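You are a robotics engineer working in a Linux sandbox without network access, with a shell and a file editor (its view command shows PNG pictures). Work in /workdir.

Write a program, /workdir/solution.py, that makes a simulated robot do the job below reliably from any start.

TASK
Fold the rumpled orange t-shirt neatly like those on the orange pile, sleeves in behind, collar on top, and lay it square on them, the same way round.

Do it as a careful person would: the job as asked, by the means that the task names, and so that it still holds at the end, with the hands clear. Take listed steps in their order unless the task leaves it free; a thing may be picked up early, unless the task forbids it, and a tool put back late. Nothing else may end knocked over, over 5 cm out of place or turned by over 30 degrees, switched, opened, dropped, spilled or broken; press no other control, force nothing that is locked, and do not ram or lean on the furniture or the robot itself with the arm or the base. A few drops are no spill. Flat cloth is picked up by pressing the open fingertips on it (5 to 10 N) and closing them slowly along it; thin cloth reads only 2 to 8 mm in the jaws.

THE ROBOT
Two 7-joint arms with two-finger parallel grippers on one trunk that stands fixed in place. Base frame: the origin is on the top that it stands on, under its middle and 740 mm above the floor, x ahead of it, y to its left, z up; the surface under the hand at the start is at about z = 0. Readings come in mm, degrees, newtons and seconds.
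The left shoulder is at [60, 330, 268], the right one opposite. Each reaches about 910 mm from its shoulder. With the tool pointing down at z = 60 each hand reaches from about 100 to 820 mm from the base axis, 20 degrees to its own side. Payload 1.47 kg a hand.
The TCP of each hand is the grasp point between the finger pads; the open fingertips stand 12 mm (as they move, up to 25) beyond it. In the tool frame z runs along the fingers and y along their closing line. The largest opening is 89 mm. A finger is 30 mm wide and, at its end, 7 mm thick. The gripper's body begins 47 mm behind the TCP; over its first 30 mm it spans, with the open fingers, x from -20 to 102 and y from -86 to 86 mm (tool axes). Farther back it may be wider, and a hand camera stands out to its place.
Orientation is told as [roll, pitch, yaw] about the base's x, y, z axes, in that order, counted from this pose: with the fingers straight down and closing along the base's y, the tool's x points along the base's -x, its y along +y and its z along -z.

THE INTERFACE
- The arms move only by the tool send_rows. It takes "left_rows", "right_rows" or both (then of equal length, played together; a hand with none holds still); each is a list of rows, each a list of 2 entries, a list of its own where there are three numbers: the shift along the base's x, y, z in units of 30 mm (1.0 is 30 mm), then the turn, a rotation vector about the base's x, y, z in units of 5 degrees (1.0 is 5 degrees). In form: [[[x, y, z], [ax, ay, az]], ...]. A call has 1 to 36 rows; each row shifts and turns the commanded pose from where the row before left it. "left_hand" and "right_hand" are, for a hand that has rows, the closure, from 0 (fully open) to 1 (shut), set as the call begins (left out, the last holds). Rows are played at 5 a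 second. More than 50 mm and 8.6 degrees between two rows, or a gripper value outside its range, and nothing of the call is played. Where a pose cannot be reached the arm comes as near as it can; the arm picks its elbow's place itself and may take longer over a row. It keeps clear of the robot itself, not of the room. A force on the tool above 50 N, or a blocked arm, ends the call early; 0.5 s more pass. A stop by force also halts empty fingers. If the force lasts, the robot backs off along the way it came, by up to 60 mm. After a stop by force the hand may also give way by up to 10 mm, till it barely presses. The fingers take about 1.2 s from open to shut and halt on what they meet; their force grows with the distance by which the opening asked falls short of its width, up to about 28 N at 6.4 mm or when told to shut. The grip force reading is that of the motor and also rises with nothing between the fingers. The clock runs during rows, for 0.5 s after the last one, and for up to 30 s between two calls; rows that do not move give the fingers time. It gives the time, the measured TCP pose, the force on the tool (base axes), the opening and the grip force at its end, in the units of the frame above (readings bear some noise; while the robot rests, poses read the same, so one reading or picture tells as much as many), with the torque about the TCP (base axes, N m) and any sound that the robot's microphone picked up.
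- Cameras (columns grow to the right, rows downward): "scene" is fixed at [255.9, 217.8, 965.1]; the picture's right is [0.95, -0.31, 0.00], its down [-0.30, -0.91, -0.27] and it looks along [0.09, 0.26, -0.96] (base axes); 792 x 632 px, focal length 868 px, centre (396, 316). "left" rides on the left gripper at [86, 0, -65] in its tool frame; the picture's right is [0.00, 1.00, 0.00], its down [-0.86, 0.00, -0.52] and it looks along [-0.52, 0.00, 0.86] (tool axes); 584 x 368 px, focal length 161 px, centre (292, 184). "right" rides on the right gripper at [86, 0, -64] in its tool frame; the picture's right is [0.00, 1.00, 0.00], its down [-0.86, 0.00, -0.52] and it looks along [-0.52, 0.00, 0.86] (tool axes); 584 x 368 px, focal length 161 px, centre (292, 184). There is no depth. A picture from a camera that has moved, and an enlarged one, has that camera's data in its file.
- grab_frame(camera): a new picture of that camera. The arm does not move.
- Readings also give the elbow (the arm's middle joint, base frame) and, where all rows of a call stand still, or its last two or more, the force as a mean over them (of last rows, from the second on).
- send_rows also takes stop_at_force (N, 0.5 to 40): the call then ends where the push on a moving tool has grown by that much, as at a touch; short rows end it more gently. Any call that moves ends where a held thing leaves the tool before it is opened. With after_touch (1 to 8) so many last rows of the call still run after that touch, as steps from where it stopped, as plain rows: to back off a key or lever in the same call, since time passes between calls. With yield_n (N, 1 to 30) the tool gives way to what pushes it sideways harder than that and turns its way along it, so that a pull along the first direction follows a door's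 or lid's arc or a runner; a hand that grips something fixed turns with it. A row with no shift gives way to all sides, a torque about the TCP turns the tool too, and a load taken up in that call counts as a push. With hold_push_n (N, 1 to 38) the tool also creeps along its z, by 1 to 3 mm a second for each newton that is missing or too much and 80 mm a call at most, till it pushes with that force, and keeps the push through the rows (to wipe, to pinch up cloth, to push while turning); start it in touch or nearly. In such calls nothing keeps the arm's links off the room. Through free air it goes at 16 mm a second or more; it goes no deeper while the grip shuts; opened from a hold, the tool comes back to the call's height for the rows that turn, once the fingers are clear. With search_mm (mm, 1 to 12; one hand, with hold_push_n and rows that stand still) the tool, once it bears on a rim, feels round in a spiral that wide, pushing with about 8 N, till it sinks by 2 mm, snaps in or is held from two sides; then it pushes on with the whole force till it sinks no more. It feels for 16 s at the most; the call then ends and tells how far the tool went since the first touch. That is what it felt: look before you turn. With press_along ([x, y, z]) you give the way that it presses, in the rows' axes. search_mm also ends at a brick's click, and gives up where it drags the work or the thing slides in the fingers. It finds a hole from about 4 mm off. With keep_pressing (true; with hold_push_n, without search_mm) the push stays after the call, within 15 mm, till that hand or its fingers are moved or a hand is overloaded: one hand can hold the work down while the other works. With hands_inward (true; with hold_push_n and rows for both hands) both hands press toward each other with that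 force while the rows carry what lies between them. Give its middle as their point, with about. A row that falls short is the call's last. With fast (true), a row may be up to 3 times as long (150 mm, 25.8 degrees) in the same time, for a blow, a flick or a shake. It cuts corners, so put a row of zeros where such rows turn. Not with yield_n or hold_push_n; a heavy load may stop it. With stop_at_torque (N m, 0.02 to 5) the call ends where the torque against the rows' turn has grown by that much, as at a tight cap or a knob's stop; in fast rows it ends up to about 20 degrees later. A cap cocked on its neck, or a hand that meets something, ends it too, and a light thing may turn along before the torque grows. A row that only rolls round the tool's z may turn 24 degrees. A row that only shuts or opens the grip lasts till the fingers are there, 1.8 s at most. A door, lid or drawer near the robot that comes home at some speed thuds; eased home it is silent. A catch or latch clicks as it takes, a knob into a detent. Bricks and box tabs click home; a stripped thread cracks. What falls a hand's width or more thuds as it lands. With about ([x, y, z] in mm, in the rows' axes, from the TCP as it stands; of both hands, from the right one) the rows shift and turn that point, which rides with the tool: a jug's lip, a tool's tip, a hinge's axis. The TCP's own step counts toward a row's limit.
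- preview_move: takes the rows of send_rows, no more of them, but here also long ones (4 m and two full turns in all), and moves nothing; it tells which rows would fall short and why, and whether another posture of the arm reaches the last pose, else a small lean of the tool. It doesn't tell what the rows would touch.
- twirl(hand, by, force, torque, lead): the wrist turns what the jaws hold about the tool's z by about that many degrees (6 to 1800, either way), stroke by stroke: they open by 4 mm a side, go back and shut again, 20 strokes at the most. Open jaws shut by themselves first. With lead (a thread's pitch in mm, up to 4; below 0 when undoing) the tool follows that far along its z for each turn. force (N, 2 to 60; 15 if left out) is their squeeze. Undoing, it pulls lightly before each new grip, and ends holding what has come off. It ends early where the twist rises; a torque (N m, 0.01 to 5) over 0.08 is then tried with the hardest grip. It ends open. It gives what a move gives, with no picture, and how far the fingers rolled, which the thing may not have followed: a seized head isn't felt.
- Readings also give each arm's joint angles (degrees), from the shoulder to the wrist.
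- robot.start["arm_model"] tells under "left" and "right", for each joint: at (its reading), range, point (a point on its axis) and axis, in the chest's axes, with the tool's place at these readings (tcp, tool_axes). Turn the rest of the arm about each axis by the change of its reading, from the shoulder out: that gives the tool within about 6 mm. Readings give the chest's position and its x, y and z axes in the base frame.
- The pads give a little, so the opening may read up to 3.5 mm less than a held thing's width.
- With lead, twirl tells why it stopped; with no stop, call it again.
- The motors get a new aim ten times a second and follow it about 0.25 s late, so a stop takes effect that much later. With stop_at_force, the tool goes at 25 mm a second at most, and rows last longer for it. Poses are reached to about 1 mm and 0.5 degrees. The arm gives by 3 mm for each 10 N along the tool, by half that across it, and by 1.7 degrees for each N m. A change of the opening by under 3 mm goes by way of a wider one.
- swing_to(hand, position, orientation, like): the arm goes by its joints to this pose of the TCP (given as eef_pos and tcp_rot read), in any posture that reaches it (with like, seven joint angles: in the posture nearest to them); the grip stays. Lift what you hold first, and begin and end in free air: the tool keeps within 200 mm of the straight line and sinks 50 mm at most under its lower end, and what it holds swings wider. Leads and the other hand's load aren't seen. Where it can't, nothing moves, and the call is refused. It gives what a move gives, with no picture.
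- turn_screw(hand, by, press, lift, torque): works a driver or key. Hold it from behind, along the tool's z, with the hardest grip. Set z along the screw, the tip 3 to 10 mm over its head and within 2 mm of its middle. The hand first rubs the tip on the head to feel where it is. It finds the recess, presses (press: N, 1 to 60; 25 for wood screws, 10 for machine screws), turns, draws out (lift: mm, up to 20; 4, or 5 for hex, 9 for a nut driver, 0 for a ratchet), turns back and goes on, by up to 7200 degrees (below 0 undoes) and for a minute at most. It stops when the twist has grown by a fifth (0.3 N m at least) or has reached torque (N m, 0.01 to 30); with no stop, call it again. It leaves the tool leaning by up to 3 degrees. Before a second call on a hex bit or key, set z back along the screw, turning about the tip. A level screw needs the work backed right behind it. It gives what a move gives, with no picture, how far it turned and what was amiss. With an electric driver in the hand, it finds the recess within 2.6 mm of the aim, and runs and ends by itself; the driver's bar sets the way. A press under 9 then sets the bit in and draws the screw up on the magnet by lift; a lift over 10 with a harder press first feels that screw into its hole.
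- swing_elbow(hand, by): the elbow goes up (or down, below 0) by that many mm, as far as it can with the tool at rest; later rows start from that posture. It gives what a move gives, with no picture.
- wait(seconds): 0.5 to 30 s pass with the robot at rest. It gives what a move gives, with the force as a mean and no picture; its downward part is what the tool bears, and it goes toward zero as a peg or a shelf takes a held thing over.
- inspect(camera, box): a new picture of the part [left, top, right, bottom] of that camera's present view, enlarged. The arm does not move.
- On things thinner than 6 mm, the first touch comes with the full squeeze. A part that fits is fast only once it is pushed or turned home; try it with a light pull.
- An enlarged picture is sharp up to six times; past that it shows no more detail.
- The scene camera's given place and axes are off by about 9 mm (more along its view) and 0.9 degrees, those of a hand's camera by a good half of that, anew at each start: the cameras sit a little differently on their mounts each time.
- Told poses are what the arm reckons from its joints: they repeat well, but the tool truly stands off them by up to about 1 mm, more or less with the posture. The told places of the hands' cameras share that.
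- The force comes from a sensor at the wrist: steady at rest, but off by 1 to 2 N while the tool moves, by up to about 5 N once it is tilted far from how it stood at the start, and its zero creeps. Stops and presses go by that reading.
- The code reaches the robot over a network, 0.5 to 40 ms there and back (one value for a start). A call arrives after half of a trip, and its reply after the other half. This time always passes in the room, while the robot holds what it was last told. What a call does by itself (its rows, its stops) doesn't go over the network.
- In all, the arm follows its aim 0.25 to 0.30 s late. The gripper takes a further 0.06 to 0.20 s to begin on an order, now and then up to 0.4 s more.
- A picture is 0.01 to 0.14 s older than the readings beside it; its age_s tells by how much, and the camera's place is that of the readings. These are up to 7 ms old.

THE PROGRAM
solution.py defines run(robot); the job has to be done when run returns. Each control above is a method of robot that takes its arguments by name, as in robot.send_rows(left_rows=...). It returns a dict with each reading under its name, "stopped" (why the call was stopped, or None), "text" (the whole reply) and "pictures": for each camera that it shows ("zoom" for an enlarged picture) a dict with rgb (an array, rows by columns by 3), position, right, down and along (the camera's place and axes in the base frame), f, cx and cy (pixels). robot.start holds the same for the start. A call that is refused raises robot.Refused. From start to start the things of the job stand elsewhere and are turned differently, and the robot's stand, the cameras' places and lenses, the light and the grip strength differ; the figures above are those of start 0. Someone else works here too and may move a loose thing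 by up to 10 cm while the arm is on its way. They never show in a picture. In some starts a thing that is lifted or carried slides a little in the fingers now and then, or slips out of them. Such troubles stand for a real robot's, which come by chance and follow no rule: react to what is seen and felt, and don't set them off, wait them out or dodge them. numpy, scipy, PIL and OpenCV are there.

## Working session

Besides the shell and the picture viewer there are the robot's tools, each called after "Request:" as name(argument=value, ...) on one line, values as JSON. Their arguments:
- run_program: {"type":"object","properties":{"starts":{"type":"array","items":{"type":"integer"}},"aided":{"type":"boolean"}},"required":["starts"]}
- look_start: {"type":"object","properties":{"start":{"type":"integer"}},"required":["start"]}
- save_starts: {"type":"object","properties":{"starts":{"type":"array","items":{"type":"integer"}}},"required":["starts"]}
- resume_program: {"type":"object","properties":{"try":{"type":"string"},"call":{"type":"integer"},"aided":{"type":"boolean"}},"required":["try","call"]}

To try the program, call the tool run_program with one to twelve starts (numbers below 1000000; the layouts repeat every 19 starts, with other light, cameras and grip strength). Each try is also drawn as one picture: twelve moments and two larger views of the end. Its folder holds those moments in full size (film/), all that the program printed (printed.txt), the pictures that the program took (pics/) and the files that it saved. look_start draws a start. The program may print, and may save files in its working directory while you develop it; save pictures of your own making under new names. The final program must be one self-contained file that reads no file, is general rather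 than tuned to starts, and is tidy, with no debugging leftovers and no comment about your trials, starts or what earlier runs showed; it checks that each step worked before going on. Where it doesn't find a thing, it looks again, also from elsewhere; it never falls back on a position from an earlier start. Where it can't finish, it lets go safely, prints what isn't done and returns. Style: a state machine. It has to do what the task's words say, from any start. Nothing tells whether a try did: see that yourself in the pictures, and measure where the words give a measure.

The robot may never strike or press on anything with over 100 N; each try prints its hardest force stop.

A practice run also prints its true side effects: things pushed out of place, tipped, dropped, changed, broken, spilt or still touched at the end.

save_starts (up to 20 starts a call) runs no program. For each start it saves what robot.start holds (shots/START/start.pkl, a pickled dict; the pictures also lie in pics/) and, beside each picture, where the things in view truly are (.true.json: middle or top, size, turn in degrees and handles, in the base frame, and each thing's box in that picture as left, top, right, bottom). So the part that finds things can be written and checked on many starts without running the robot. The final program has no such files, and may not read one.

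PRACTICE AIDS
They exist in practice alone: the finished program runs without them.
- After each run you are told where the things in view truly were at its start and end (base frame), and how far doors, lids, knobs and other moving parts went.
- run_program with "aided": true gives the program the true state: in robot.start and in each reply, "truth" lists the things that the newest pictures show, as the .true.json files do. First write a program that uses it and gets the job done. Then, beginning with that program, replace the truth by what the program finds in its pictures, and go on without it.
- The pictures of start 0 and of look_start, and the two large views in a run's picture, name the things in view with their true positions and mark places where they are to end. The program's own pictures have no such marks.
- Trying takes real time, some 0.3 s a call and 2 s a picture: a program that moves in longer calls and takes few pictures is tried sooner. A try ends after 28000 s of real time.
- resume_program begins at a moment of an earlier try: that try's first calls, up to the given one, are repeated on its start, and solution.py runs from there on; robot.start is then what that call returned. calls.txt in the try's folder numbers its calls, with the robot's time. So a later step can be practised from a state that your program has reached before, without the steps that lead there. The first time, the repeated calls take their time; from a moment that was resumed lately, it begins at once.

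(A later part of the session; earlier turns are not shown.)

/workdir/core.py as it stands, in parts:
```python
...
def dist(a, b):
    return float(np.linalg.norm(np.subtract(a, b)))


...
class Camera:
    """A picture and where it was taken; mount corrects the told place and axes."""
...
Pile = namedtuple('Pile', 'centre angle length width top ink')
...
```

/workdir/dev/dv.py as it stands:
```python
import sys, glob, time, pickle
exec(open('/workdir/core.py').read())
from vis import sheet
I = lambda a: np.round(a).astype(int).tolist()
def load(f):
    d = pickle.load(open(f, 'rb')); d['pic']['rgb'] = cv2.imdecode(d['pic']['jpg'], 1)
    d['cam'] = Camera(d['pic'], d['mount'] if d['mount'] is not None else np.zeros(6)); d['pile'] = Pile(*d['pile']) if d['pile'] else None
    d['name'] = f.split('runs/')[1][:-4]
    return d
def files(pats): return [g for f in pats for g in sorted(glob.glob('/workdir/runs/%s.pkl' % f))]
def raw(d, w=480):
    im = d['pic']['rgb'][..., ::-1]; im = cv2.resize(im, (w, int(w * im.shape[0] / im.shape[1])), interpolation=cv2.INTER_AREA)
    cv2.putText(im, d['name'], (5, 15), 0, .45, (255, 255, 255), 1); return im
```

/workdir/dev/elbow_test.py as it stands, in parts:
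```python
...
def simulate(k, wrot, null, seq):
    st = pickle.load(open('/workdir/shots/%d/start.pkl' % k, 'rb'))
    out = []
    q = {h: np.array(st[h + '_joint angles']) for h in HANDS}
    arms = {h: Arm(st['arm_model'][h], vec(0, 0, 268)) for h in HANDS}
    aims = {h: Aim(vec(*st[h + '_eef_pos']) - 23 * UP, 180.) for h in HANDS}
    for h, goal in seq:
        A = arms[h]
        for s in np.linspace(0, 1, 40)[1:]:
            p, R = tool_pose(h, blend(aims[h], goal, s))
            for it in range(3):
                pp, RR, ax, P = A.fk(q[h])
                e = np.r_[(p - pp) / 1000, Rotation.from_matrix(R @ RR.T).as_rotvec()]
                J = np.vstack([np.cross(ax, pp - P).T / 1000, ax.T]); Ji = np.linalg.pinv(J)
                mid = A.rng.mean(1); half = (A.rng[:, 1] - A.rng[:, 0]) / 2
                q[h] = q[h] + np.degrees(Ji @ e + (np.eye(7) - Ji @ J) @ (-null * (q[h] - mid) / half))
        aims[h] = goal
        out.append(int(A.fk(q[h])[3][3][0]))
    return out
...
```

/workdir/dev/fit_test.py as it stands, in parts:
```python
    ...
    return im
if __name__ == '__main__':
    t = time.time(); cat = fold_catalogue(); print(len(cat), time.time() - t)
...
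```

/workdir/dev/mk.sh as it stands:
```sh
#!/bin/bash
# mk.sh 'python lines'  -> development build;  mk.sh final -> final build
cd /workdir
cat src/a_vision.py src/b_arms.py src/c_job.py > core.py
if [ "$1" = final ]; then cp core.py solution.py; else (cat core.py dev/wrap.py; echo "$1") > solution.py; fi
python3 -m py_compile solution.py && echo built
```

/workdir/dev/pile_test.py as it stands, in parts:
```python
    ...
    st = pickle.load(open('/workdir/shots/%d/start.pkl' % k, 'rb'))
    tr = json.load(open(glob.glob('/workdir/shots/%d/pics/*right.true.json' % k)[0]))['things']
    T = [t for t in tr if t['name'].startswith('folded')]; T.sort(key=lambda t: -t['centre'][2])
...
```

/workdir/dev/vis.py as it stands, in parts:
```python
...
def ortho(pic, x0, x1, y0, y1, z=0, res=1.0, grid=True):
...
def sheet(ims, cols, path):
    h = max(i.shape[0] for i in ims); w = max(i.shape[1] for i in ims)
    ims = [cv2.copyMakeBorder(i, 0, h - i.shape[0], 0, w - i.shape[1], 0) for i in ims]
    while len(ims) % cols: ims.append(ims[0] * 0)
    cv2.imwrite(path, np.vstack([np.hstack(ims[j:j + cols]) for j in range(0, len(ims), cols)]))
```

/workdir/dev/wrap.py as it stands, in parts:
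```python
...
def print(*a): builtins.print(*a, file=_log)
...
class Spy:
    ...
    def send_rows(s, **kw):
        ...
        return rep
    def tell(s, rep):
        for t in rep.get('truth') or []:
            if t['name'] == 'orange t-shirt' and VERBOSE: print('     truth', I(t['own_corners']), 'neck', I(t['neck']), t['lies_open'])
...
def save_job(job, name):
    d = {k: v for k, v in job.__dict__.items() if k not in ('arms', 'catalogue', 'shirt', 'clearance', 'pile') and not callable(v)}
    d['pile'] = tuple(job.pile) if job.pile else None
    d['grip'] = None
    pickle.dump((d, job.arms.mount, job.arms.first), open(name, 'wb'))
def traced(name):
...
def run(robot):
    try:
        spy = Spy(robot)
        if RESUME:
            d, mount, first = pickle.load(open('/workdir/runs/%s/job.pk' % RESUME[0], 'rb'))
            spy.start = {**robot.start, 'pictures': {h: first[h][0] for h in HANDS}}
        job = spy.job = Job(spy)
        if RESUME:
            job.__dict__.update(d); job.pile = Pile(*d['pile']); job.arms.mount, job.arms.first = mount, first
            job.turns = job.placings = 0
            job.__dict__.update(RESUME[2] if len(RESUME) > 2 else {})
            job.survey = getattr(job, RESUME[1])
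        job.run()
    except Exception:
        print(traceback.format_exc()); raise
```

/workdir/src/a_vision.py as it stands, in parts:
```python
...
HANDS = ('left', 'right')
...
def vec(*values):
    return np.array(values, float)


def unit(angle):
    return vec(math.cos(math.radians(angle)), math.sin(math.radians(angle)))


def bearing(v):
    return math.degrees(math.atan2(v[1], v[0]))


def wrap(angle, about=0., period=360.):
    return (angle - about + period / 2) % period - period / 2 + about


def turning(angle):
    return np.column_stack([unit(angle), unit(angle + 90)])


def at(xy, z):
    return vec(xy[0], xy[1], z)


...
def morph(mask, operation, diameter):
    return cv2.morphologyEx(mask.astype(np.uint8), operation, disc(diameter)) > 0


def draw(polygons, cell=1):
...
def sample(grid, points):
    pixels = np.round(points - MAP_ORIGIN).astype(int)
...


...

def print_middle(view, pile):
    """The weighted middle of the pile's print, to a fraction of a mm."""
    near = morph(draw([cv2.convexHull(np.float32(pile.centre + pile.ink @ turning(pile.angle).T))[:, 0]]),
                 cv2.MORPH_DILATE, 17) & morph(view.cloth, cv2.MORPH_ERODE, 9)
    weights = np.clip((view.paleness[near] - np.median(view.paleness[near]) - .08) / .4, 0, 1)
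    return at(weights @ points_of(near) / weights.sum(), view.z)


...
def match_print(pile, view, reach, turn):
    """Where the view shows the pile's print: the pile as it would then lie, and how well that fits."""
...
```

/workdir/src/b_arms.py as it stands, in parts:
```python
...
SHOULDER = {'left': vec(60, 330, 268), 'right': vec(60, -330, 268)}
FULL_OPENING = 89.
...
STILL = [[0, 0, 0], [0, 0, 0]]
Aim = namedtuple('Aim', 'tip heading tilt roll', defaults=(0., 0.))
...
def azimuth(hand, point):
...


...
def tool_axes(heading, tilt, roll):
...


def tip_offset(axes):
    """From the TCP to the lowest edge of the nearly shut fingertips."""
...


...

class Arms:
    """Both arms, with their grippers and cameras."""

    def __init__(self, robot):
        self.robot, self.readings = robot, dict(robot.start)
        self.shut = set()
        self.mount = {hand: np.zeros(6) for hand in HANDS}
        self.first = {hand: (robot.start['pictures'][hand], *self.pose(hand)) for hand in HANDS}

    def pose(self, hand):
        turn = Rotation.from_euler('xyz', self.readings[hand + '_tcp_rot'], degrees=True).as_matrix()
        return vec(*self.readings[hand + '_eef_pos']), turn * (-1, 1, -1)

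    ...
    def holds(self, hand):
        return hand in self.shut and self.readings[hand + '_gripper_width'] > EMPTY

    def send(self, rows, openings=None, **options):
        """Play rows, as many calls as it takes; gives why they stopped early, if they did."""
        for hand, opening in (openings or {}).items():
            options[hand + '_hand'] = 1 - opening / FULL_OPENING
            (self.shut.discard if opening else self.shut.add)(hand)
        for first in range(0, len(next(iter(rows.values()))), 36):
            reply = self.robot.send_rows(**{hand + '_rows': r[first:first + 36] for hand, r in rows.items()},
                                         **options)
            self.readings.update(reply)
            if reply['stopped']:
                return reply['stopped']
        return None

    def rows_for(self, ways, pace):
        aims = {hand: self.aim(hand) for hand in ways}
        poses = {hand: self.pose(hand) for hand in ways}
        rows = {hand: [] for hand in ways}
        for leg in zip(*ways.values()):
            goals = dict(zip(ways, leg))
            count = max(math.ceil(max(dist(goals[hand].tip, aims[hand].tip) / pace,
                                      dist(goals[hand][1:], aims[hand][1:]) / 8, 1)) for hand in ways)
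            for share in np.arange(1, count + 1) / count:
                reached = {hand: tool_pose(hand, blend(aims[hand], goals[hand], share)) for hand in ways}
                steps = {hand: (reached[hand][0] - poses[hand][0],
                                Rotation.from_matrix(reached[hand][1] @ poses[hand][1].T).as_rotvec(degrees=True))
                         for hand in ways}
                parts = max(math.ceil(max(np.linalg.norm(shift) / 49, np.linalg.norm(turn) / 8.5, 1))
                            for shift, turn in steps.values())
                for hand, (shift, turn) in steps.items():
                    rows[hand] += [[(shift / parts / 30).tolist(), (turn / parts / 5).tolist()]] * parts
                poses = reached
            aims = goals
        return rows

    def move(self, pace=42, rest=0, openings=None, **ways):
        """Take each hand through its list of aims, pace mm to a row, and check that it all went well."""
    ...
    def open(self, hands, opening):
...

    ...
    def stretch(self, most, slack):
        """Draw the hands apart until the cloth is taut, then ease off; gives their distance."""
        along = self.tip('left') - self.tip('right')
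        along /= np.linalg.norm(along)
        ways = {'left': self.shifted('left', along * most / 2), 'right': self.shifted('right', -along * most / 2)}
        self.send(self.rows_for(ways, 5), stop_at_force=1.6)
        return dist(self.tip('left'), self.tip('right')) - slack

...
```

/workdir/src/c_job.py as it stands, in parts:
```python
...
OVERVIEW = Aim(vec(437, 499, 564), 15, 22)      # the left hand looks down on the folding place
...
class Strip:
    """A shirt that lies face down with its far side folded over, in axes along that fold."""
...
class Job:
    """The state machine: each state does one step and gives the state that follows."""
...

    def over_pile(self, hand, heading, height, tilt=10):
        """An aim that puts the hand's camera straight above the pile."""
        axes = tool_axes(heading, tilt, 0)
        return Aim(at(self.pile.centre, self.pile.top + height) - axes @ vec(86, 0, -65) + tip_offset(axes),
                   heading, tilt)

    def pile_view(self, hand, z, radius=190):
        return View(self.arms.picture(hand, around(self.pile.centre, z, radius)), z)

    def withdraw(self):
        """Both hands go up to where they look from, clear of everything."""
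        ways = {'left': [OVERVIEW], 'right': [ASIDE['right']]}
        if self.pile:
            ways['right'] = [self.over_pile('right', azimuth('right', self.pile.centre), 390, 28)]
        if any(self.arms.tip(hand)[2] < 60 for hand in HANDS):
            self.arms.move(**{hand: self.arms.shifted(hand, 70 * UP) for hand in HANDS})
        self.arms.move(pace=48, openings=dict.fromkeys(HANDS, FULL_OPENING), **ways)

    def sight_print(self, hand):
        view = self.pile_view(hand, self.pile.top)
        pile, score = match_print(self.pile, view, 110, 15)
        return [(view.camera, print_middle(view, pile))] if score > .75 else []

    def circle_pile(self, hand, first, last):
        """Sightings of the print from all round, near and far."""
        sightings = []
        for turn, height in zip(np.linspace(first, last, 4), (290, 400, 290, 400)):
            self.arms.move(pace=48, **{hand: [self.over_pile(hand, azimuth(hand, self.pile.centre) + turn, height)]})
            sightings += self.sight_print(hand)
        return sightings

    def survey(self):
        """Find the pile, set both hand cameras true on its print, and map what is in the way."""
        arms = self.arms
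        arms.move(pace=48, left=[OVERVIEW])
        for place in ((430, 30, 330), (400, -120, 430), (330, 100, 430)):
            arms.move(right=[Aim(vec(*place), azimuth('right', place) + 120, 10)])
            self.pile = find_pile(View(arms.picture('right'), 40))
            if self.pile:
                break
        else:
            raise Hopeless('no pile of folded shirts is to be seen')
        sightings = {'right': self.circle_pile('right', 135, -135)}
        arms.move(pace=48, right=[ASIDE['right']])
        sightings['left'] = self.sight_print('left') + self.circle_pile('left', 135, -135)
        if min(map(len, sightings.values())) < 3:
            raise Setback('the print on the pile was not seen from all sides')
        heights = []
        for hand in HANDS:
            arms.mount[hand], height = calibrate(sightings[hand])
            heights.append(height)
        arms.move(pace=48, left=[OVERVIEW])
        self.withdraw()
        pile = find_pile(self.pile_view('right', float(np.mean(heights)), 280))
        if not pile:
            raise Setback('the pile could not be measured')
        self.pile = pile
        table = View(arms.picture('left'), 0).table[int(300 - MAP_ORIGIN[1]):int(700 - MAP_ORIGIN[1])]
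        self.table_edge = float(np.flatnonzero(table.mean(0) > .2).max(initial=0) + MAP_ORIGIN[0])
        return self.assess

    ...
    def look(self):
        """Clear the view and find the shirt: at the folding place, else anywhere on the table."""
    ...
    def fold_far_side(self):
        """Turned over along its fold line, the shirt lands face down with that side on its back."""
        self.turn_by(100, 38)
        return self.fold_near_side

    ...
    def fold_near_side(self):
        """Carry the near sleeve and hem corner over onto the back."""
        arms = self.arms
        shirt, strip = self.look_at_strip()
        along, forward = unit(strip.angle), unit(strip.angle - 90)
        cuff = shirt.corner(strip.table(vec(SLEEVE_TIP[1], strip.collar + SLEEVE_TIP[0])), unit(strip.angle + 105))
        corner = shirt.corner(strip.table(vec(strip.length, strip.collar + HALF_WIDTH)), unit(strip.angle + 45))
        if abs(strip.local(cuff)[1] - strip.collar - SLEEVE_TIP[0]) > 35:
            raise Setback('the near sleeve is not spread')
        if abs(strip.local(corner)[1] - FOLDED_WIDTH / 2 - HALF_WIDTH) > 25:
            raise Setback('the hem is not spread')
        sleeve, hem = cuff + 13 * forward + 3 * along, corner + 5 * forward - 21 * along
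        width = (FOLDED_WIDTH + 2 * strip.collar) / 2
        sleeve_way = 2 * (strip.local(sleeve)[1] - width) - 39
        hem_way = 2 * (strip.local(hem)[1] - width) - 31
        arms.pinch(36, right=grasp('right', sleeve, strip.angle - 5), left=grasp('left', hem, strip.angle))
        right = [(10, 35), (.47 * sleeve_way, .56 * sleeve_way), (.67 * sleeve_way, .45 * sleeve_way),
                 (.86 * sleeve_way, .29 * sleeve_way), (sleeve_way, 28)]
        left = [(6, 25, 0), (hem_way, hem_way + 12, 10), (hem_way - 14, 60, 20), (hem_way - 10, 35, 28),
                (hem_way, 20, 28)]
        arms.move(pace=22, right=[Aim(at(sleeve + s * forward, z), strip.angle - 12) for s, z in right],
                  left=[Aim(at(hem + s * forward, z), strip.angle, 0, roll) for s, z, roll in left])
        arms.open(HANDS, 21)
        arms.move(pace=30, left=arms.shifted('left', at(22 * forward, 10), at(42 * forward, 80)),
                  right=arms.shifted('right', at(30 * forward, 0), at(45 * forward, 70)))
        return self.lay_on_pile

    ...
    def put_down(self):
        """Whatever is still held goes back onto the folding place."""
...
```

```bash
cd /workdir/src && python3 - <<'E'
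s = open('b_arms.py').read()
s = s.replace('''class Arms:
    """Both arms''', '''class Linkage:
    """One arm's joints, to foresee where its elbow drifts as it follows rows with the least joint motion."""

    def __init__(self, model, chest):
        self.zero, self.axes = np.array(model['at']), np.array(model['axis'])
        self.points = np.vstack([model['point'], model['tcp']]) + chest

    def posed(self, angles):
        axes, points = self.axes.copy(), self.points.copy()
        for joint, angle in enumerate(angles - self.zero):
            turn = Rotation.from_rotvec(axes[joint] * angle, degrees=True).as_matrix()
            axes[joint:] = axes[joint:] @ turn.T
            points[joint:] = points[joint] + (points[joint:] - points[joint]) @ turn.T
        return axes, points

    def step(self, angles, row):
        axes, points = self.posed(angles)
        jacobian = np.vstack([np.cross(axes, points[7] - points[:7]).T / 1000, axes.T])
        return np.degrees(np.linalg.pinv(jacobian, .01) @ vec(*np.multiply(row[0], .03), *np.radians(row[1]) * 5))

    def safe_rows(self, angles, rows):
        """How many of the rows can be played before the elbow nears a wall or hangs far to one side."""
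        angles = np.array(angles, float)
        for count, row in enumerate(rows):
            angles += self.step(angles + self.step(angles, row) / 2, row)
            shoulder, elbow, wrist = self.posed(angles)[1][[1, 3, 5]]
            aside = abs((elbow - shoulder)[:2] @ unit(bearing(wrist - shoulder) + 90))
            if aside > 150 or aside > 25 and (elbow[0] < -65 or elbow[1] < -450):
                return count
        return len(rows)


class Arms:
    """Both arms''')
s = s.replace('''for hand in HANDS}

    def pose(''', '''for hand in HANDS}
        self.linkage = {hand: Linkage(robot.start['arm_model'][hand], robot.start['chest position']) for hand in HANDS}

    def pose(''')
old = s[s.index("        for first in range(0, len(next(iter(rows.values()))), 36):"):s.index("    def rows_for(")]
new = '''        done, total = 0, len(next(iter(rows.values())))
        while done < total:
            count = min(36, total - done)
            if 'hold_push_n' not in options:
                count = min(self.clear_elbow(hand, r[done:done + count]) for hand, r in rows.items())
            reply = self.robot.send_rows(**{hand + '_rows': r[done:done + count] for hand, r in rows.items()},
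                                         **options)
            self.readings.update(reply)
            if reply['stopped']:
                return reply['stopped']
            done += count
        return None

    def clear_elbow(self, hand, rows):
        """Swing the elbow up if the rows would soon take it astray; gives how many may then be played."""
        count = self.linkage[hand].safe_rows(self.readings[hand + '_joint angles'], rows)
        if count < min(len(rows), 4) and rows[0] != STILL:
            self.readings.update(self.robot.swing_elbow(hand=hand, by=120))
            count = self.linkage[hand].safe_rows(self.readings[hand + '_joint angles'], rows)
        return max(count, min(len(rows), 2))

'''
s = s.replace(old, new)
open('b_arms.py', 'w').write(s)
s = open('c_job.py').read()
old = s[s.index("    def over_pile("):s.index("    def pile_view(")]
new = '''    def over_pile(self, hand, turn, height, ahead=0.):
        """An aim, turned from the arm's direction, that puts the hand's camera above the pile or ahead of it."""
        heading = azimuth(hand, self.pile.centre) + turn
        axes = tool_axes(heading, 14, 0)
        camera = at(self.pile.centre + ahead * unit(heading), self.pile.top + height)
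        return Aim(camera - axes @ vec(86, 0, -65) + tip_offset(axes), heading, 14)

'''
s = s.replace(old, new)
s = s.replace("self.over_pile('right', azimuth('right', self.pile.centre), 390, 28)", "self.over_pile('right', 70, 380, 20)")
old = s[s.index("    def sight_print("):s.index("    def survey(")]
new = '''    def sight_print(self, hand):
        """The camera and the middle of the pile's print, if all of it is in view."""
        view = self.pile_view(hand, self.pile.top)
        pile, score = match_print(self.pile, view, 110, 15)
        whole = sample(morph(view.cloth & view.seen, cv2.MORPH_ERODE, 15), print_of(pile)).all()
        return [(view.camera, print_middle(view, pile))] if score > .75 and whole else []

    def circle_pile(self, hand):
        """Sightings of the print from opposite sides, near and far, straight and aslant."""
        sightings = []
        for turn, height, ahead in ((90, 280, 0), (90, 400, 140), (-90, 400, -30), (-90, 280, 90)):
            self.arms.move(pace=48, rest=1, **{hand: [self.over_pile(hand, turn, height, ahead)]})
            sightings += self.sight_print(hand)
        return sightings

'''
s = s.replace(old, new)
s = s.replace("self.circle_pile('right', 135, -135)", "self.circle_pile('right')").replace("self.circle_pile('left', 135, -135)", "self.circle_pile('left')")
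s = s.replace("""        arms.move(pace=48, left=[OVERVIEW])
        for place""", """        arms.move(pace=48, left=[OVERVIEW], openings={'left': FULL_OPENING})
        for place""")
s = s.replace("""azimuth('right', place) + 120, 10)])""", """azimuth('right', place) + 120, 10)],
                      openings={'right': FULL_OPENING})""")
s = s.replace("self.arms.move(pace=48, openings=dict.fromkeys(HANDS, FULL_OPENING), **ways)", "self.arms.move(pace=48, rest=1, openings=dict.fromkeys(HANDS, FULL_OPENING), **ways)")
open('c_job.py', 'w').write(s)
s = open('a_vision.py').read()
s = s.replace('''def print_middle(view, pile):''', '''def print_of(pile):
    return pile.centre + pile.ink @ turning(pile.angle).T


def print_middle(view, pile):''')
s = s.replace('''    near = morph(draw([cv2.convexHull(np.float32(pile.centre + pile.ink @ turning(pile.angle).T))[:, 0]]),
                 cv2.MORPH_DILATE, 17) & morph(view.cloth, cv2.MORPH_ERODE, 9)''', '''    near = morph(draw([cv2.convexHull(np.float32(print_of(pile)))[:, 0]]), cv2.MORPH_DILATE, 17)
    near &= morph(view.cloth, cv2.MORPH_ERODE, 9)''')
open('a_vision.py', 'w').write(s)
s = open('../dev/wrap.py').read()
s = s.replace("    def tell(s, rep):", """    def swing_elbow(s, **kw):
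        b = s.job.arms.readings[kw['hand'] + '_elbow']; rep = s.r.swing_elbow(**kw); s.k += 1
        print('#%d %.0fr %.1fs swing %s' % (s.k, time.time() - s.t0, rep['clock'], kw['hand']), I(b), I(rep[kw['hand'] + '_elbow']), rep['stopped'] or '')
        return rep
    def tell(s, rep):""")
s = s.replace("job.arms.mount, job.arms.first), open", "job.arms.mount, job.arms.first, job.arms.robot.start['arm_model']), open").replace("d, mount, first = pickle", "d, mount, first, model = pickle").replace("{**robot.start, 'pictures'", "{**robot.start, 'arm_model': model, 'pictures'")
open('../dev/wrap.py', 'w').write(s)
E
cd /workdir; dev/mk.sh "STOP_AT = lambda name, job: name == 'shake_out'"; cd dev; python3 - <<'E'
from dv import *
from vis import ortho
ims=[ortho(load(f)['pic'], -400, 1300, -1300, 300, z=-740, res=2.5) for f in files(['023_start6/003*','023_start6/024*','023_start6/025*'])]
sheet(ims,3,'/workdir/pics/b.jpg')
E
```

```text
built
```

View /workdir/pics/b.jpg

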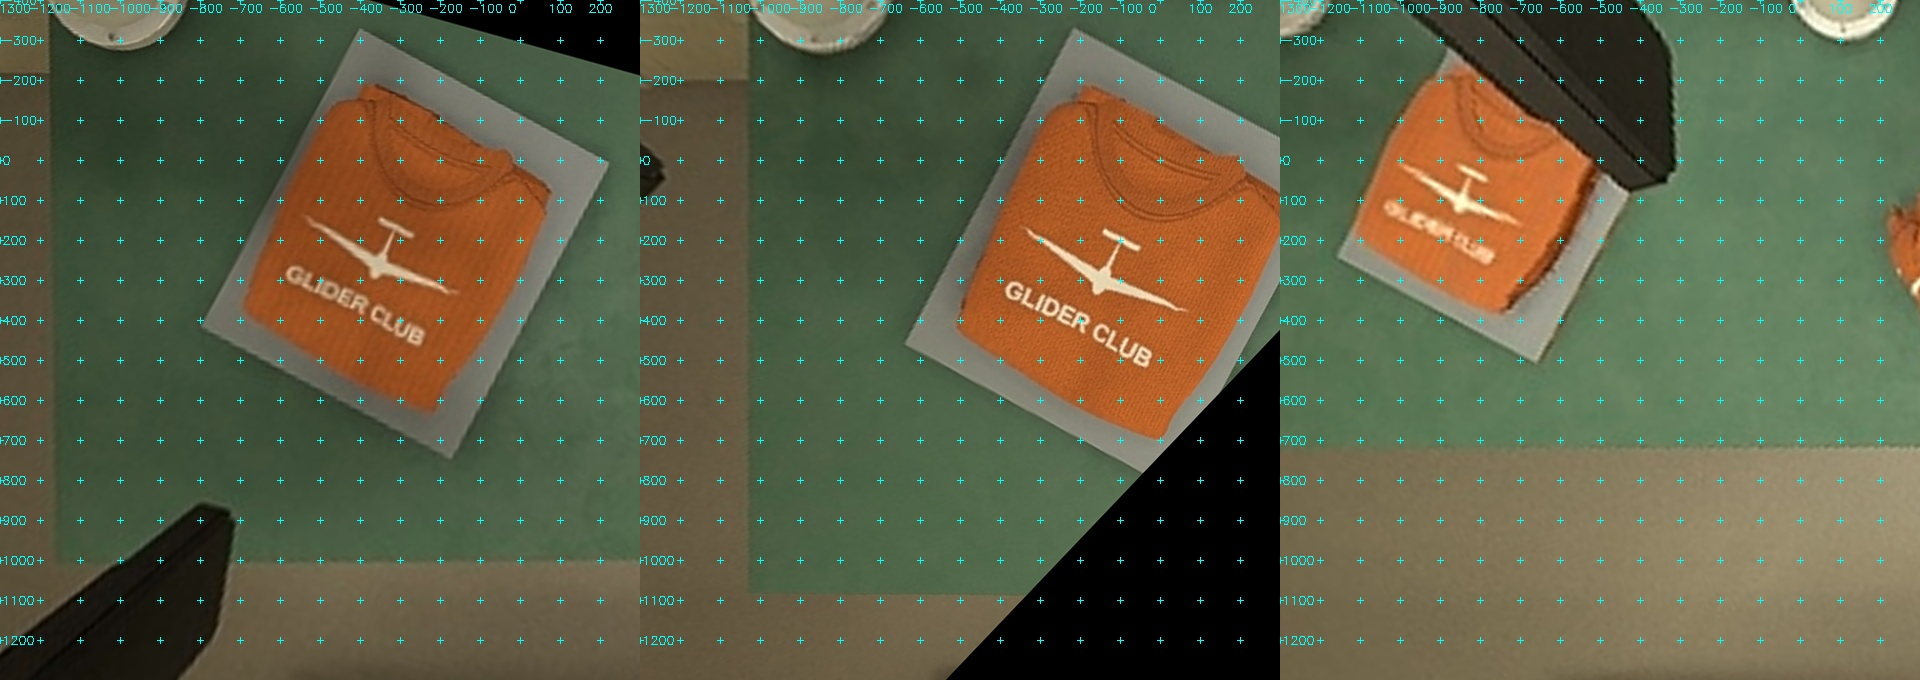

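Request:
run_program(starts=[4,5,6,7], aided=true)

```text
start 4: the program ran to its end; ended at 50 s after 38 calls; force stops 0; side effects: none; picture: runs/024_start4/film.png
truly, at the start (base frame, mm): orange t-shirt middle [392.0, 481.0, 35.0], its own corners (two of the hem, then the upper outer ends) [[397.0, 562.0, 2.0], [415.0, 486.0, 1.0], [294.0, 464.0, 1.0], [465.0, 542.0, 3.0]], the middle of its top edge [339.0, 390.0, 2.0], 17% lying open; folded orange t-shirt middle [317.0, 61.0, 40.0], turned 115.0 degrees; folded orange t-shirt middle [310.0, 52.0, 19.0], turned 113.0 degrees; shirt board middle [314.0, 56.0, 5.0], turned 114.0 degrees; red terry cloth middle [223.0, 747.0, 20.0], its own corners [[233.0, 721.0, 3.0], [119.0, 722.0, 3.0], [110.0, 750.0, 3.0], [306.0, 680.0, 3.0]], 26% lying open
truly, at the end (base frame, mm): orange t-shirt middle [392.0, 481.0, 35.0], its own corners (two of the hem, then the upper outer ends) [[397.0, 562.0, 2.0], [415.0, 486.0, 1.0], [294.0, 464.0, 1.0], [465.0, 542.0, 3.0]], the middle of its top edge [339.0, 390.0, 2.0], 17% lying open; folded orange t-shirt middle [317.0, 61.0, 40.0], turned 115.0 degrees; folded orange t-shirt middle [310.0, 52.0, 19.0], turned 113.0 degrees; shirt board middle [314.0, 56.0, 5.0], turned 114.0 degrees

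start 5: the program ran to its end; ended at 48 s after 36 calls; force stops 0; side effects: none; picture: runs/024_start5/film.png
truly, at the start (base frame, mm): orange t-shirt middle [392.0, 481.0, 35.0], its own corners (two of the hem, then the upper outer ends) [[397.0, 562.0, 2.0], [415.0, 486.0, 1.0], [294.0, 464.0, 1.0], [465.0, 542.0, 3.0]], the middle of its top edge [339.0, 390.0, 2.0], 17% lying open; folded orange t-shirt middle [358.0, 83.0, 40.0], turned 101.0 degrees; folded orange t-shirt middle [347.0, 71.0, 19.0], turned 98.0 degrees; shirt board middle [353.0, 80.0, 5.0], turned 99.0 degrees
truly, at the end (base frame, mm): orange t-shirt middle [392.0, 481.0, 35.0], its own corners (two of the hem, then the upper outer ends) [[397.0, 562.0, 2.0], [415.0, 486.0, 1.0], [294.0, 464.0, 1.0], [465.0, 542.0, 3.0]], the middle of its top edge [339.0, 390.0, 2.0], 17% lying open; folded orange t-shirt middle [358.0, 83.0, 40.0], turned 101.0 degrees; folded orange t-shirt middle [347.0, 71.0, 19.0], turned 98.0 degrees; shirt board middle [353.0, 80.0, 5.0], turned 99.0 degrees

start 6: the program ran to its end; ended at 52 s after 40 calls; force stops 0; side effects: none; picture: runs/024_start6/film.png
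truly, at the start (base frame, mm): orange t-shirt middle [392.0, 481.0, 35.0], its own corners (two of the hem, then the upper outer ends) [[397.0, 562.0, 2.0], [415.0, 486.0, 1.0], [294.0, 464.0, 1.0], [465.0, 542.0, 3.0]], the middle of its top edge [339.0, 390.0, 2.0], 17% lying open; folded orange t-shirt middle [310.0, -67.0, 40.0], turned 63.0 degrees; folded orange t-shirt middle [300.0, -72.0, 19.0], turned 60.0 degrees; shirt board middle [304.0, -67.0, 5.0], turned 62.0 degrees
truly, at the end (base frame, mm): orange t-shirt middle [392.0, 481.0, 35.0], its own corners (two of the hem, then the upper outer ends) [[397.0, 562.0, 2.0], [415.0, 486.0, 1.0], [294.0, 464.0, 1.0], [465.0, 542.0, 3.0]], the middle of its top edge [339.0, 390.0, 2.0], 17% lying open; folded orange t-shirt middle [310.0, -67.0, 40.0], turned 63.0 degrees; folded orange t-shirt middle [300.0, -72.0, 19.0], turned 60.0 degrees; shirt board middle [304.0, -67.0, 5.0], turned 62.0 degrees

start 7: the program ran to its end; ended at 52 s after 41 calls; force stops 0; side effects: none; picture: runs/024_start7/film.png
truly, at the start (base frame, mm): orange t-shirt middle [392.0, 481.0, 35.0], its own corners (two of the hem, then the upper outer ends) [[397.0, 562.0, 2.0], [415.0, 486.0, 1.0], [294.0, 464.0, 1.0], [465.0, 542.0, 3.0]], the middle of its top edge [339.0, 390.0, 2.0], 17% lying open; folded orange t-shirt middle [316.0, -52.0, 40.0], turned 113.0 degrees; folded orange t-shirt middle [308.0, -62.0, 19.0], turned 111.0 degrees; shirt board middle [312.0, -57.0, 5.0], turned 112.0 degrees
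truly, at the end (base frame, mm): orange t-shirt middle [392.0, 481.0, 35.0], its own corners (two of the hem, then the upper outer ends) [[397.0, 562.0, 2.0], [415.0, 486.0, 1.0], [294.0, 464.0, 1.0], [465.0, 542.0, 3.0]], the middle of its top edge [339.0, 390.0, 2.0], 17% lying open; folded orange t-shirt middle [316.0, -52.0, 40.0], turned 113.0 degrees; folded orange t-shirt middle [308.0, -62.0, 19.0], turned 111.0 degrees; shirt board middle [312.0, -57.0, 5.0], turned 112.0 degrees
```

```bash
cd /workdir; cat runs/024_start5/log.txt; grep -h -E 'pile|!|Error|swing' runs/024_start[467]/log.txt
```

```text
== survey (after call 0)
#1 4r 4.9s | L [440, 500, 590] F[-0.1, -0.5, -0.2] w88.8 ex55 
#2 4r 6.0s | R [423, 32, 355] F[-0.7, -0.6, 0.3] w88.8 ex149 
#3 picture 003_survey_right
#4 6r 7.5s | R [412, 38, 236] F[-0.3, -0.1, -0.3] w88.8 ex141 
#5 picture 005_survey_right
#6 8r 9.1s | R [299, 121, 356] F[-0.4, 0.1, 0.0] w88.8 ex110 
#7 picture 007_survey_right
#8 13r 14.6s | R [279, 136, 356] F[0.5, 0.3, 0.1] w88.8 ex112 
#9 picture 009_survey_right
#10 15r 16.2s | R [376, 65, 236] F[0.7, 0.6, 0.5] w88.8 ex117 
#11 picture 011_survey_right
#12 18r 19.5s | R [380, -329, 324] F[0.4, 0.3, -0.1] w88.8 ex-38 
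#13 picture 013_survey_left
#14 20r 21.3s | L [394, 319, 453] F[-0.1, 0.0, 0.2] w88.8 ex-34 
#15 21r 22.4s swing left [-34, 205, 521] [-50, 267, 537] 
#16 21r 23.4s | L [374, 246, 398] F[0.5, -0.7, -0.4] w88.8 ex-65 
#17 22r 24.7s swing left [-65, 258, 528] [-51, 353, 543] 
#18 22r 25.7s | L [353, 172, 345] F[-0.2, -0.1, -0.2] w88.8 ex-66 
#19 23r 27.3s | L [314, 26, 237] F[0.1, -0.5, 0.4] w88.8 ex13 
#20 picture 020_survey_left
#21 25r 29.0s | L [405, 135, 356] F[-0.4, -0.4, -0.2] w88.8 ex5 
#22 picture 022_survey_left
#23 29r 34.5s | L [420, 153, 356] F[0.3, 0.7, -0.1] w88.8 ex61 
#24 picture 024_survey_left
#25 31r 36.1s | L [342, 62, 236] F[-0.3, 0.4, -0.1] w88.8 ex47 
#26 picture 026_survey_left
#27 34r 40.8s | L [440, 499, 590] F[0.0, -0.3, 0.0] w88.8 ex37 
#28 37r 45.5s | L [440, 499, 589] F[-0.2, -0.1, -0.1] w88.8 ex38 | R [384, 38, 336] F[-0.3, -0.2, 0.0] w88.8 ex98 
#29 picture 029_survey_right
#30 picture 030_survey_left
   pile [358.8  78.9] [  9.5 218.4 194.5  47.8] edge 605.0 {'left': [-1.08, 0.02, 0.54, -0.21, 0.25, -0.35], 'right': [-0.43, 1.79, 0.57, 0.1, 0.31, -0.26]}
== assess (after call 30)
#31 39r 46.6s | L [439, 500, 589] F[-0.2, 0.1, 0.0] w88.8 ex34 | R [386, 39, 344] F[0.0, -0.2, -0.3] w88.8 ex100 
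#32 picture 032_assess_right
#33 picture 033_assess_left
   area 30524 ink 331 fit 0.000 None
== shake_out (after call 33)
   grip [451, 571, 0] 55
stopping
#34 41r 47.8s | L [439, 500, 590] F[-0.3, 0.2, -0.2] w88.8 ex36 | R [385, 40, 344] F[0.1, 0.1, -0.4] w88.8 ex99 
#35 picture 035_shake_out_right
#36 picture 036_shake_out_left
The shirt lies folded on the pile.
#15 21r 23.1s swing left [-64, 255, 528] [-54, 340, 543] 
#17 22r 24.9s swing left [-62, 337, 540] [-62, 338, 539] 
#19 24r 26.8s swing left [-87, 333, 527] [-74, 354, 533] 
   pile [319.2  56.1] [ 23.4 225.3 201.   53.5] edge 597.0 {'left': [0.09, -4.06, -1.24, -0.34, -0.22, -0.55], 'right': [1.04, 8.54, 1.5, 0.26, -0.03, -0.09]}
The shirt lies folded on the pile.
#9 12r 12.7s swing right [-59, -373, 538] [-28, -401, 543] 
#11 15r 15.5s swing right [-65, -378, 534] [-40, -396, 540] 
#19 24r 26.2s swing left [-63, 295, 537] [-56, 333, 542] 
#21 25r 28.2s swing left [-70, 329, 536] [-56, 358, 541] 
   pile [306.7 -72.2] [-28.1 217.7 194.1  48. ] edge 601.0 {'left': [2.25, -1.14, 0.33, 0.05, -0.42, -0.12], 'right': [2.38, 0.9, 0.25, -0.25, 0.27, 0.19]}
The shirt lies folded on the pile.
#9 13r 12.7s swing right [-57, -347, 541] [-37, -367, 547] 
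#11 15r 15.0s swing right [-61, -352, 539] [-41, -370, 545] 
#19 24r 25.2s swing left [-59, 269, 534] [-58, 298, 539] 
#21 26r 27.0s swing left [-77, 292, 530] [-71, 312, 535] 
#23 27r 29.2s swing left [-96, 308, 521] [-60, 367, 538] 
   pile [318.4 -55.9] [ 21.8 219.7 195.8  56. ] edge 600.0 {'left': [-2.44, 1.86, 0.54, -0.36, -0.2, -0.23], 'right': [1.15, -0.62, -0.15, 0.4, -0.12, 0.01]}
The shirt lies folded on the pile.
```

```bash
cd /workdir/src && python3 - <<'E'
s = open('b_arms.py').read()
s = s.replace("aside > 25 and (elbow[0] < -65 or elbow[1] < -450)", "aside > 25 and elbow[0] < -65").replace("nears a wall", "nears the wall")
open('b_arms.py', 'w').write(s)
s = open('c_job.py').read()
s = s.replace("""        sightings['left'] = self.sight_print('left') + self.circle_pile('left')
""", """        sightings['left'] = self.sight_print('left')
        arms.move(pace=48, left=[Aim(vec(520, 280, 400), 20)])
        sightings['left'] += self.circle_pile('left')
""").replace("""        arms.move(pace=48, left=[OVERVIEW])
        self.withdraw()""", """        arms.move(pace=48, left=[Aim(vec(520, 280, 400), -40), OVERVIEW])
        self.withdraw()""")
open('c_job.py', 'w').write(s)
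E
cd ../dev; ./mk.sh ""; cat > mock.py <<'E'
from dv import *
import json
class Mock:
    class Refused(Exception): pass
    def __init__(s, k):
        s.start = pickle.load(open('/workdir/shots/%d/start.pkl' % k, 'rb'))
        s.L = {h: Linkage(s.start['arm_model'][h], s.start['chest position']) for h in HANDS}
        s.q = {h: np.array(s.start[h + '_joint angles']) for h in HANDS}
        s.p = {h: vec(*s.start[h + '_eef_pos']) for h in HANDS}
        s.R = {h: Rotation.from_euler('xyz', s.start[h + '_tcp_rot'], degrees=True) for h in HANDS}
        s.w = dict.fromkeys(HANDS, 89.); s.t = 0; s.verbose = True; s.worst = {}
    def note(s, k, v): s.worst[k] = min(s.worst.get(k, 1e9), round(float(v)))
    def reply(s, stop=None):
        r = {'stopped': stop, 'clock': s.t}
        for h in HANDS:
            r.update({h + '_eef_pos': s.p[h].tolist(), h + '_tcp_rot': s.R[h].as_euler('xyz', degrees=True).tolist(), h + '_gripper_width': s.w[h], h + '_joint angles': s.q[h].tolist()})
        return r
    def links(s, h):
        P = s.L[h].posed(s.q[h])[1]; R = s.R[h].as_matrix() * (-1, 1, -1); p = s.p[h]
        seg = [(SHOULDER[h] - (0, 0, 268), P[1], 50), (P[1], P[3], 50), (P[3], P[5], 42), (P[5], p - 247 * R[:, 2], 42), (p - 247 * R[:, 2], p - 90 * R[:, 2], 45), (p + R @ vec(86, 0, -65), p + R @ vec(70, 0, -90), 22), (p, p - 60 * R[:, 2], 22)]
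        return np.vstack([np.c_[np.linspace(a, b, 12), [r] * 12] for a, b, r in seg])
    def send_rows(s, **kw):
        hs = [h for h in HANDS if h + '_rows' in kw]; n = len(kw[hs[0] + '_rows']); assert 1 <= n <= 36
        if 'stop_at_force' in kw: n = min(n, 4)
        for i in range(n):
            for h in hs:
                row = kw[h + '_rows'][i]; assert np.linalg.norm(row[0]) * 30 <= 50 and np.linalg.norm(row[1]) * 5 <= 8.6
                for _ in range(2):
                    half = np.array(row) / 2; s.q[h] = s.q[h] + s.L[h].step(s.q[h] + s.L[h].step(s.q[h], half) / 2, half)
                s.p[h] = s.p[h] + np.array(row[0]) * 30; s.R[h] = Rotation.from_rotvec(np.array(row[1]) * 5, degrees=True) * s.R[h]
                P = s.L[h].posed(s.q[h])[1]
                s.note(h[0] + 'ex', P[3][0]); s.note(h[0] + 'reach', 648 - dist(P[1], P[5])); s.note(h[0] + 'j7', 175 - abs(s.q[h][6])); s.note(h[0] + 'j6', 178 - s.q[h][5])
            a, b = s.links('left'), s.links('right')
            s.note('gap', (np.linalg.norm(a[:, None, :3] - b[None, :, :3], axis=2) - a[:, None, 3] - b[None, :, 3]).min())
            s.note('post', min((np.hypot(*c[12:, :2].T) - c[12:, 3] - 45).min() for c in (a, b)))
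        for h in hs:
            if h + '_hand' in kw: s.w[h] = max(4, 89 * (1 - kw[h + '_hand']))
        s.t += n / 5 + .5
        if s.verbose: print('   %5.1f' % s.t, n, *['%s %s ex%d' % (h[0], I(s.p[h]), s.L[h].posed(s.q[h])[1][3][0]) for h in hs])
        return s.reply()
    def swing_elbow(s, hand, by):
        L = s.L[hand]; s.note('swings', s.worst.get('swings', 0) - 1)
        for _ in range(60):
            axes, P = L.posed(s.q[hand]); J = np.vstack([np.cross(axes, P[7] - P[:7]).T / 1000, axes.T]); nul = np.linalg.svd(J)[2][-1]
            z = [L.posed(s.q[hand] + d * nul)[1][3][2] for d in (-1.5, 0, 1.5)]
            if np.argmax(z) == 1: break
            s.q[hand] = s.q[hand] + 1.5 * (np.argmax(z) - 1) * nul
        s.t += 1.2
        return s.reply()
def true_pile(k):
    tr = json.load(open(glob.glob('/workdir/shots/%d/pics/*right.true.json' % k)[0]))['things']
    T = max((t for t in tr if t['name'].startswith('folded')), key=lambda t: t['centre'][2])
    return Pile(vec(*T['centre'][:2]) - (0, 4), T['yaw'] - 91, 221, 196, 50, np.zeros((1, 2)))
def mock_job(k, verbose=False):
    m = Mock(k); m.verbose = verbose; job = Job(m); job.table_edge = 600; job.pile = true_pile(k); job.follow_pile = lambda hand: True
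    job.arms.picture = lambda hand, points=None: job.cam
    return m, job
def old(f): return Camera(pickle.load(open(glob.glob('/workdir/runs/%s.pkl' % f)[0], 'rb'))['pic'])
if __name__ == '__main__':
    for k in map(int, sys.argv[1:]):
        m, job = mock_job(k, len(sys.argv) == 2); print('layout', k, I(job.pile.centre), job.pile.angle)
        for pic, state in (('009_start2/005_diag', 'assess'), ('007_start1/008_laid2', None), ('017_start2/017_flat', None if 0 else 'assess'), ('017_start2/017_flat', None), ('018_start2/012_flat', 'fold_near_side'), ('020_start2/012_flapB', 'lay_on_pile')):
            job.cam = old(pic); st = getattr(job, state) if state else nxt
            if state in ('fold_near_side', 'lay_on_pile'):
                job.look_at_strip = lambda: (lambda sh: (sh, Strip(sh, 97)))(job.look())
            m.worst = {}
            try:
                nxt = st()
                if nxt.__name__ == 'spread': print('  ', st.__name__, m.worst); m.worst = {}; st = nxt; nxt = st()
            except Setback as e: print('   SETBACK', e); job.put_down()
            print('  ', st.__name__, '->', nxt.__name__, m.worst, '%.0fs' % m.t, job.axis)
E
python3 mock.py 4
```

```text
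built
layout 4 [317, 57] 24.0
     4.9 22 l [439, 500, 590] ex45 r [345, 19, 346] ex68
   assess -> shake_out {'lex': 27, 'lreach': 67, 'lj7': 42, 'lj6': 83, 'rex': 68, 'rreach': 130, 'rj7': 46, 'rj6': 95, 'gap': 275, 'post': 175} 5s None
     8.6 16 r [380, -330, 323] ex-46
    12.5 17 l [542, 215, 32] ex229
    14.0 5 l [542, 215, 32] ex229
    14.7 1 l [542, 215, 32] ex229
    21.0 29 l [442, 270, 636] ex46
    25.9 22 l [440, 740, 181] ex143
    28.6 11 r [401, 121, 326] ex83
    31.3 11 l [440, 750, 73] ex165 r [380, -330, 323] ex-46
    32.0 1 l [440, 750, 73] ex165
    33.3 4 l [440, 772, 153] ex154
    35.8 10 l [579, 403, 223] ex160
   shake_out -> shake_out {'rex': -50, 'rreach': 182, 'rj7': 96, 'rj6': 97, 'gap': 303, 'post': 158, 'lex': 36, 'lreach': 42, 'lj7': 72, 'lj6': 61} 36s None
    39.7 17 l [439, 500, 590] ex58 r [345, 19, 346] ex68
   assess -> shake_out {'lex': 55, 'lreach': 67, 'lj7': 160, 'lj6': 82, 'rex': -50, 'rreach': 166, 'rj7': 89, 'rj6': 97, 'gap': 272, 'post': 192} 40s None
    43.4 16 l [586, 693, 32] ex243
    44.9 5 l [586, 693, 32] ex243
    45.6 1 l [586, 693, 32] ex243
    50.5 22 l [442, 270, 636] ex45
    55.4 22 l [440, 740, 181] ex152
    57.9 10 r [401, 121, 326] ex85
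   shake_out {'lex': 45, 'lreach': 42, 'lj7': 159, 'lj6': 61, 'gap': 236, 'post': 160, 'rex': 70, 'rreach': 167, 'rj7': 96, 'rj6': 102}
    60.4 10 r [386, 303, 33] ex213
    61.9 5 r [386, 303, 33] ex213
    62.6 1 r [386, 303, 33] ex213
    65.5 12 l [179, 677, 403] ex35 r [228, 223, 404] ex117
    66.8 4 l [176, 697, 403] ex41 r [230, 203, 404] ex110
    70.9 18 l [520, 727, 35] ex222 r [572, 241, 38] ex279
    71.6 1 l [520, 727, 35] ex222 r [572, 241, 38] ex279
    72.9 4 l [542, 729, 115] ex217 r [593, 241, 118] ex279
   spread -> assess {'rex': 110, 'rreach': 42, 'rj7': 139, 'rj6': 84, 'gap': 108, 'post': 78, 'lex': 35, 'lreach': 90, 'lj7': 129, 'lj6': 86} 73s None
    76.0 13 l [439, 500, 590] ex52 r [345, 19, 346] ex50
    79.7 16 l [282, 666, 32] ex110 r [262, 335, 32] ex196
    81.2 5 l [282, 666, 32] ex110 r [262, 335, 32] ex196
    81.9 1 l [282, 666, 32] ex110 r [262, 335, 32] ex196
    87.2 24 l [434, 691, 40] ex234 r [539, 360, 47] ex309
    87.9 1 l [434, 691, 40] ex234 r [539, 360, 47] ex309
    89.2 4 l [475, 698, 120] ex247 r [584, 366, 116] ex297
   fold_near_side -> lay_on_pile {'lex': 21, 'lreach': 52, 'lj7': 104, 'lj6': 82, 'rex': 51, 'rreach': 4, 'rj7': 85, 'rj6': 98, 'gap': 103, 'post': 119} 89s None
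    90.7 5 l [464, 633, 277] ex147 r [508, 249, 195] ex341
    94.2 9 l [439, 500, 590] ex50 r [345, 19, 346] ex54
    97.7 15 l [593, 279, 323] ex171 r [400, 204, 225] ex187
    99.8 8 l [593, 279, 36] ex248 r [420, 264, 38] ex228
   101.3 5 l [593, 279, 36] ex248 r [420, 264, 38] ex228
   102.0 1 l [593, 279, 36] ex248 r [420, 264, 38] ex228
   106.5 20 l [468, 278, 544] ex102 r [337, 147, 546] ex106
   109.0 10 l [218, 125, 543] ex-63 r [244, -28, 545] ex8
   111.7 5 l [143, 78, 543] ex1 r [214, -81, 545] ex-5
   116.8 23 l [468, 223, 273] ex63 r [538, 64, 275] ex208
   121.1 19 l [204, 115, 98] ex-38 r [279, -58, 97] ex-36
   121.8 1 l [204, 115, 98] ex-38 r [279, -58, 97] ex-36
   125.1 8 l [163, 98, 189] ex-46 r [239, -81, 189] ex-16
   lay_on_pile -> check {'lex': -64, 'lreach': 43, 'lj7': -10, 'lj6': 51, 'rex': -37, 'rreach': 33, 'rj7': 84, 'rj6': 67, 'gap': -23, 'post': -14, 'swings': -3} 125s None
```

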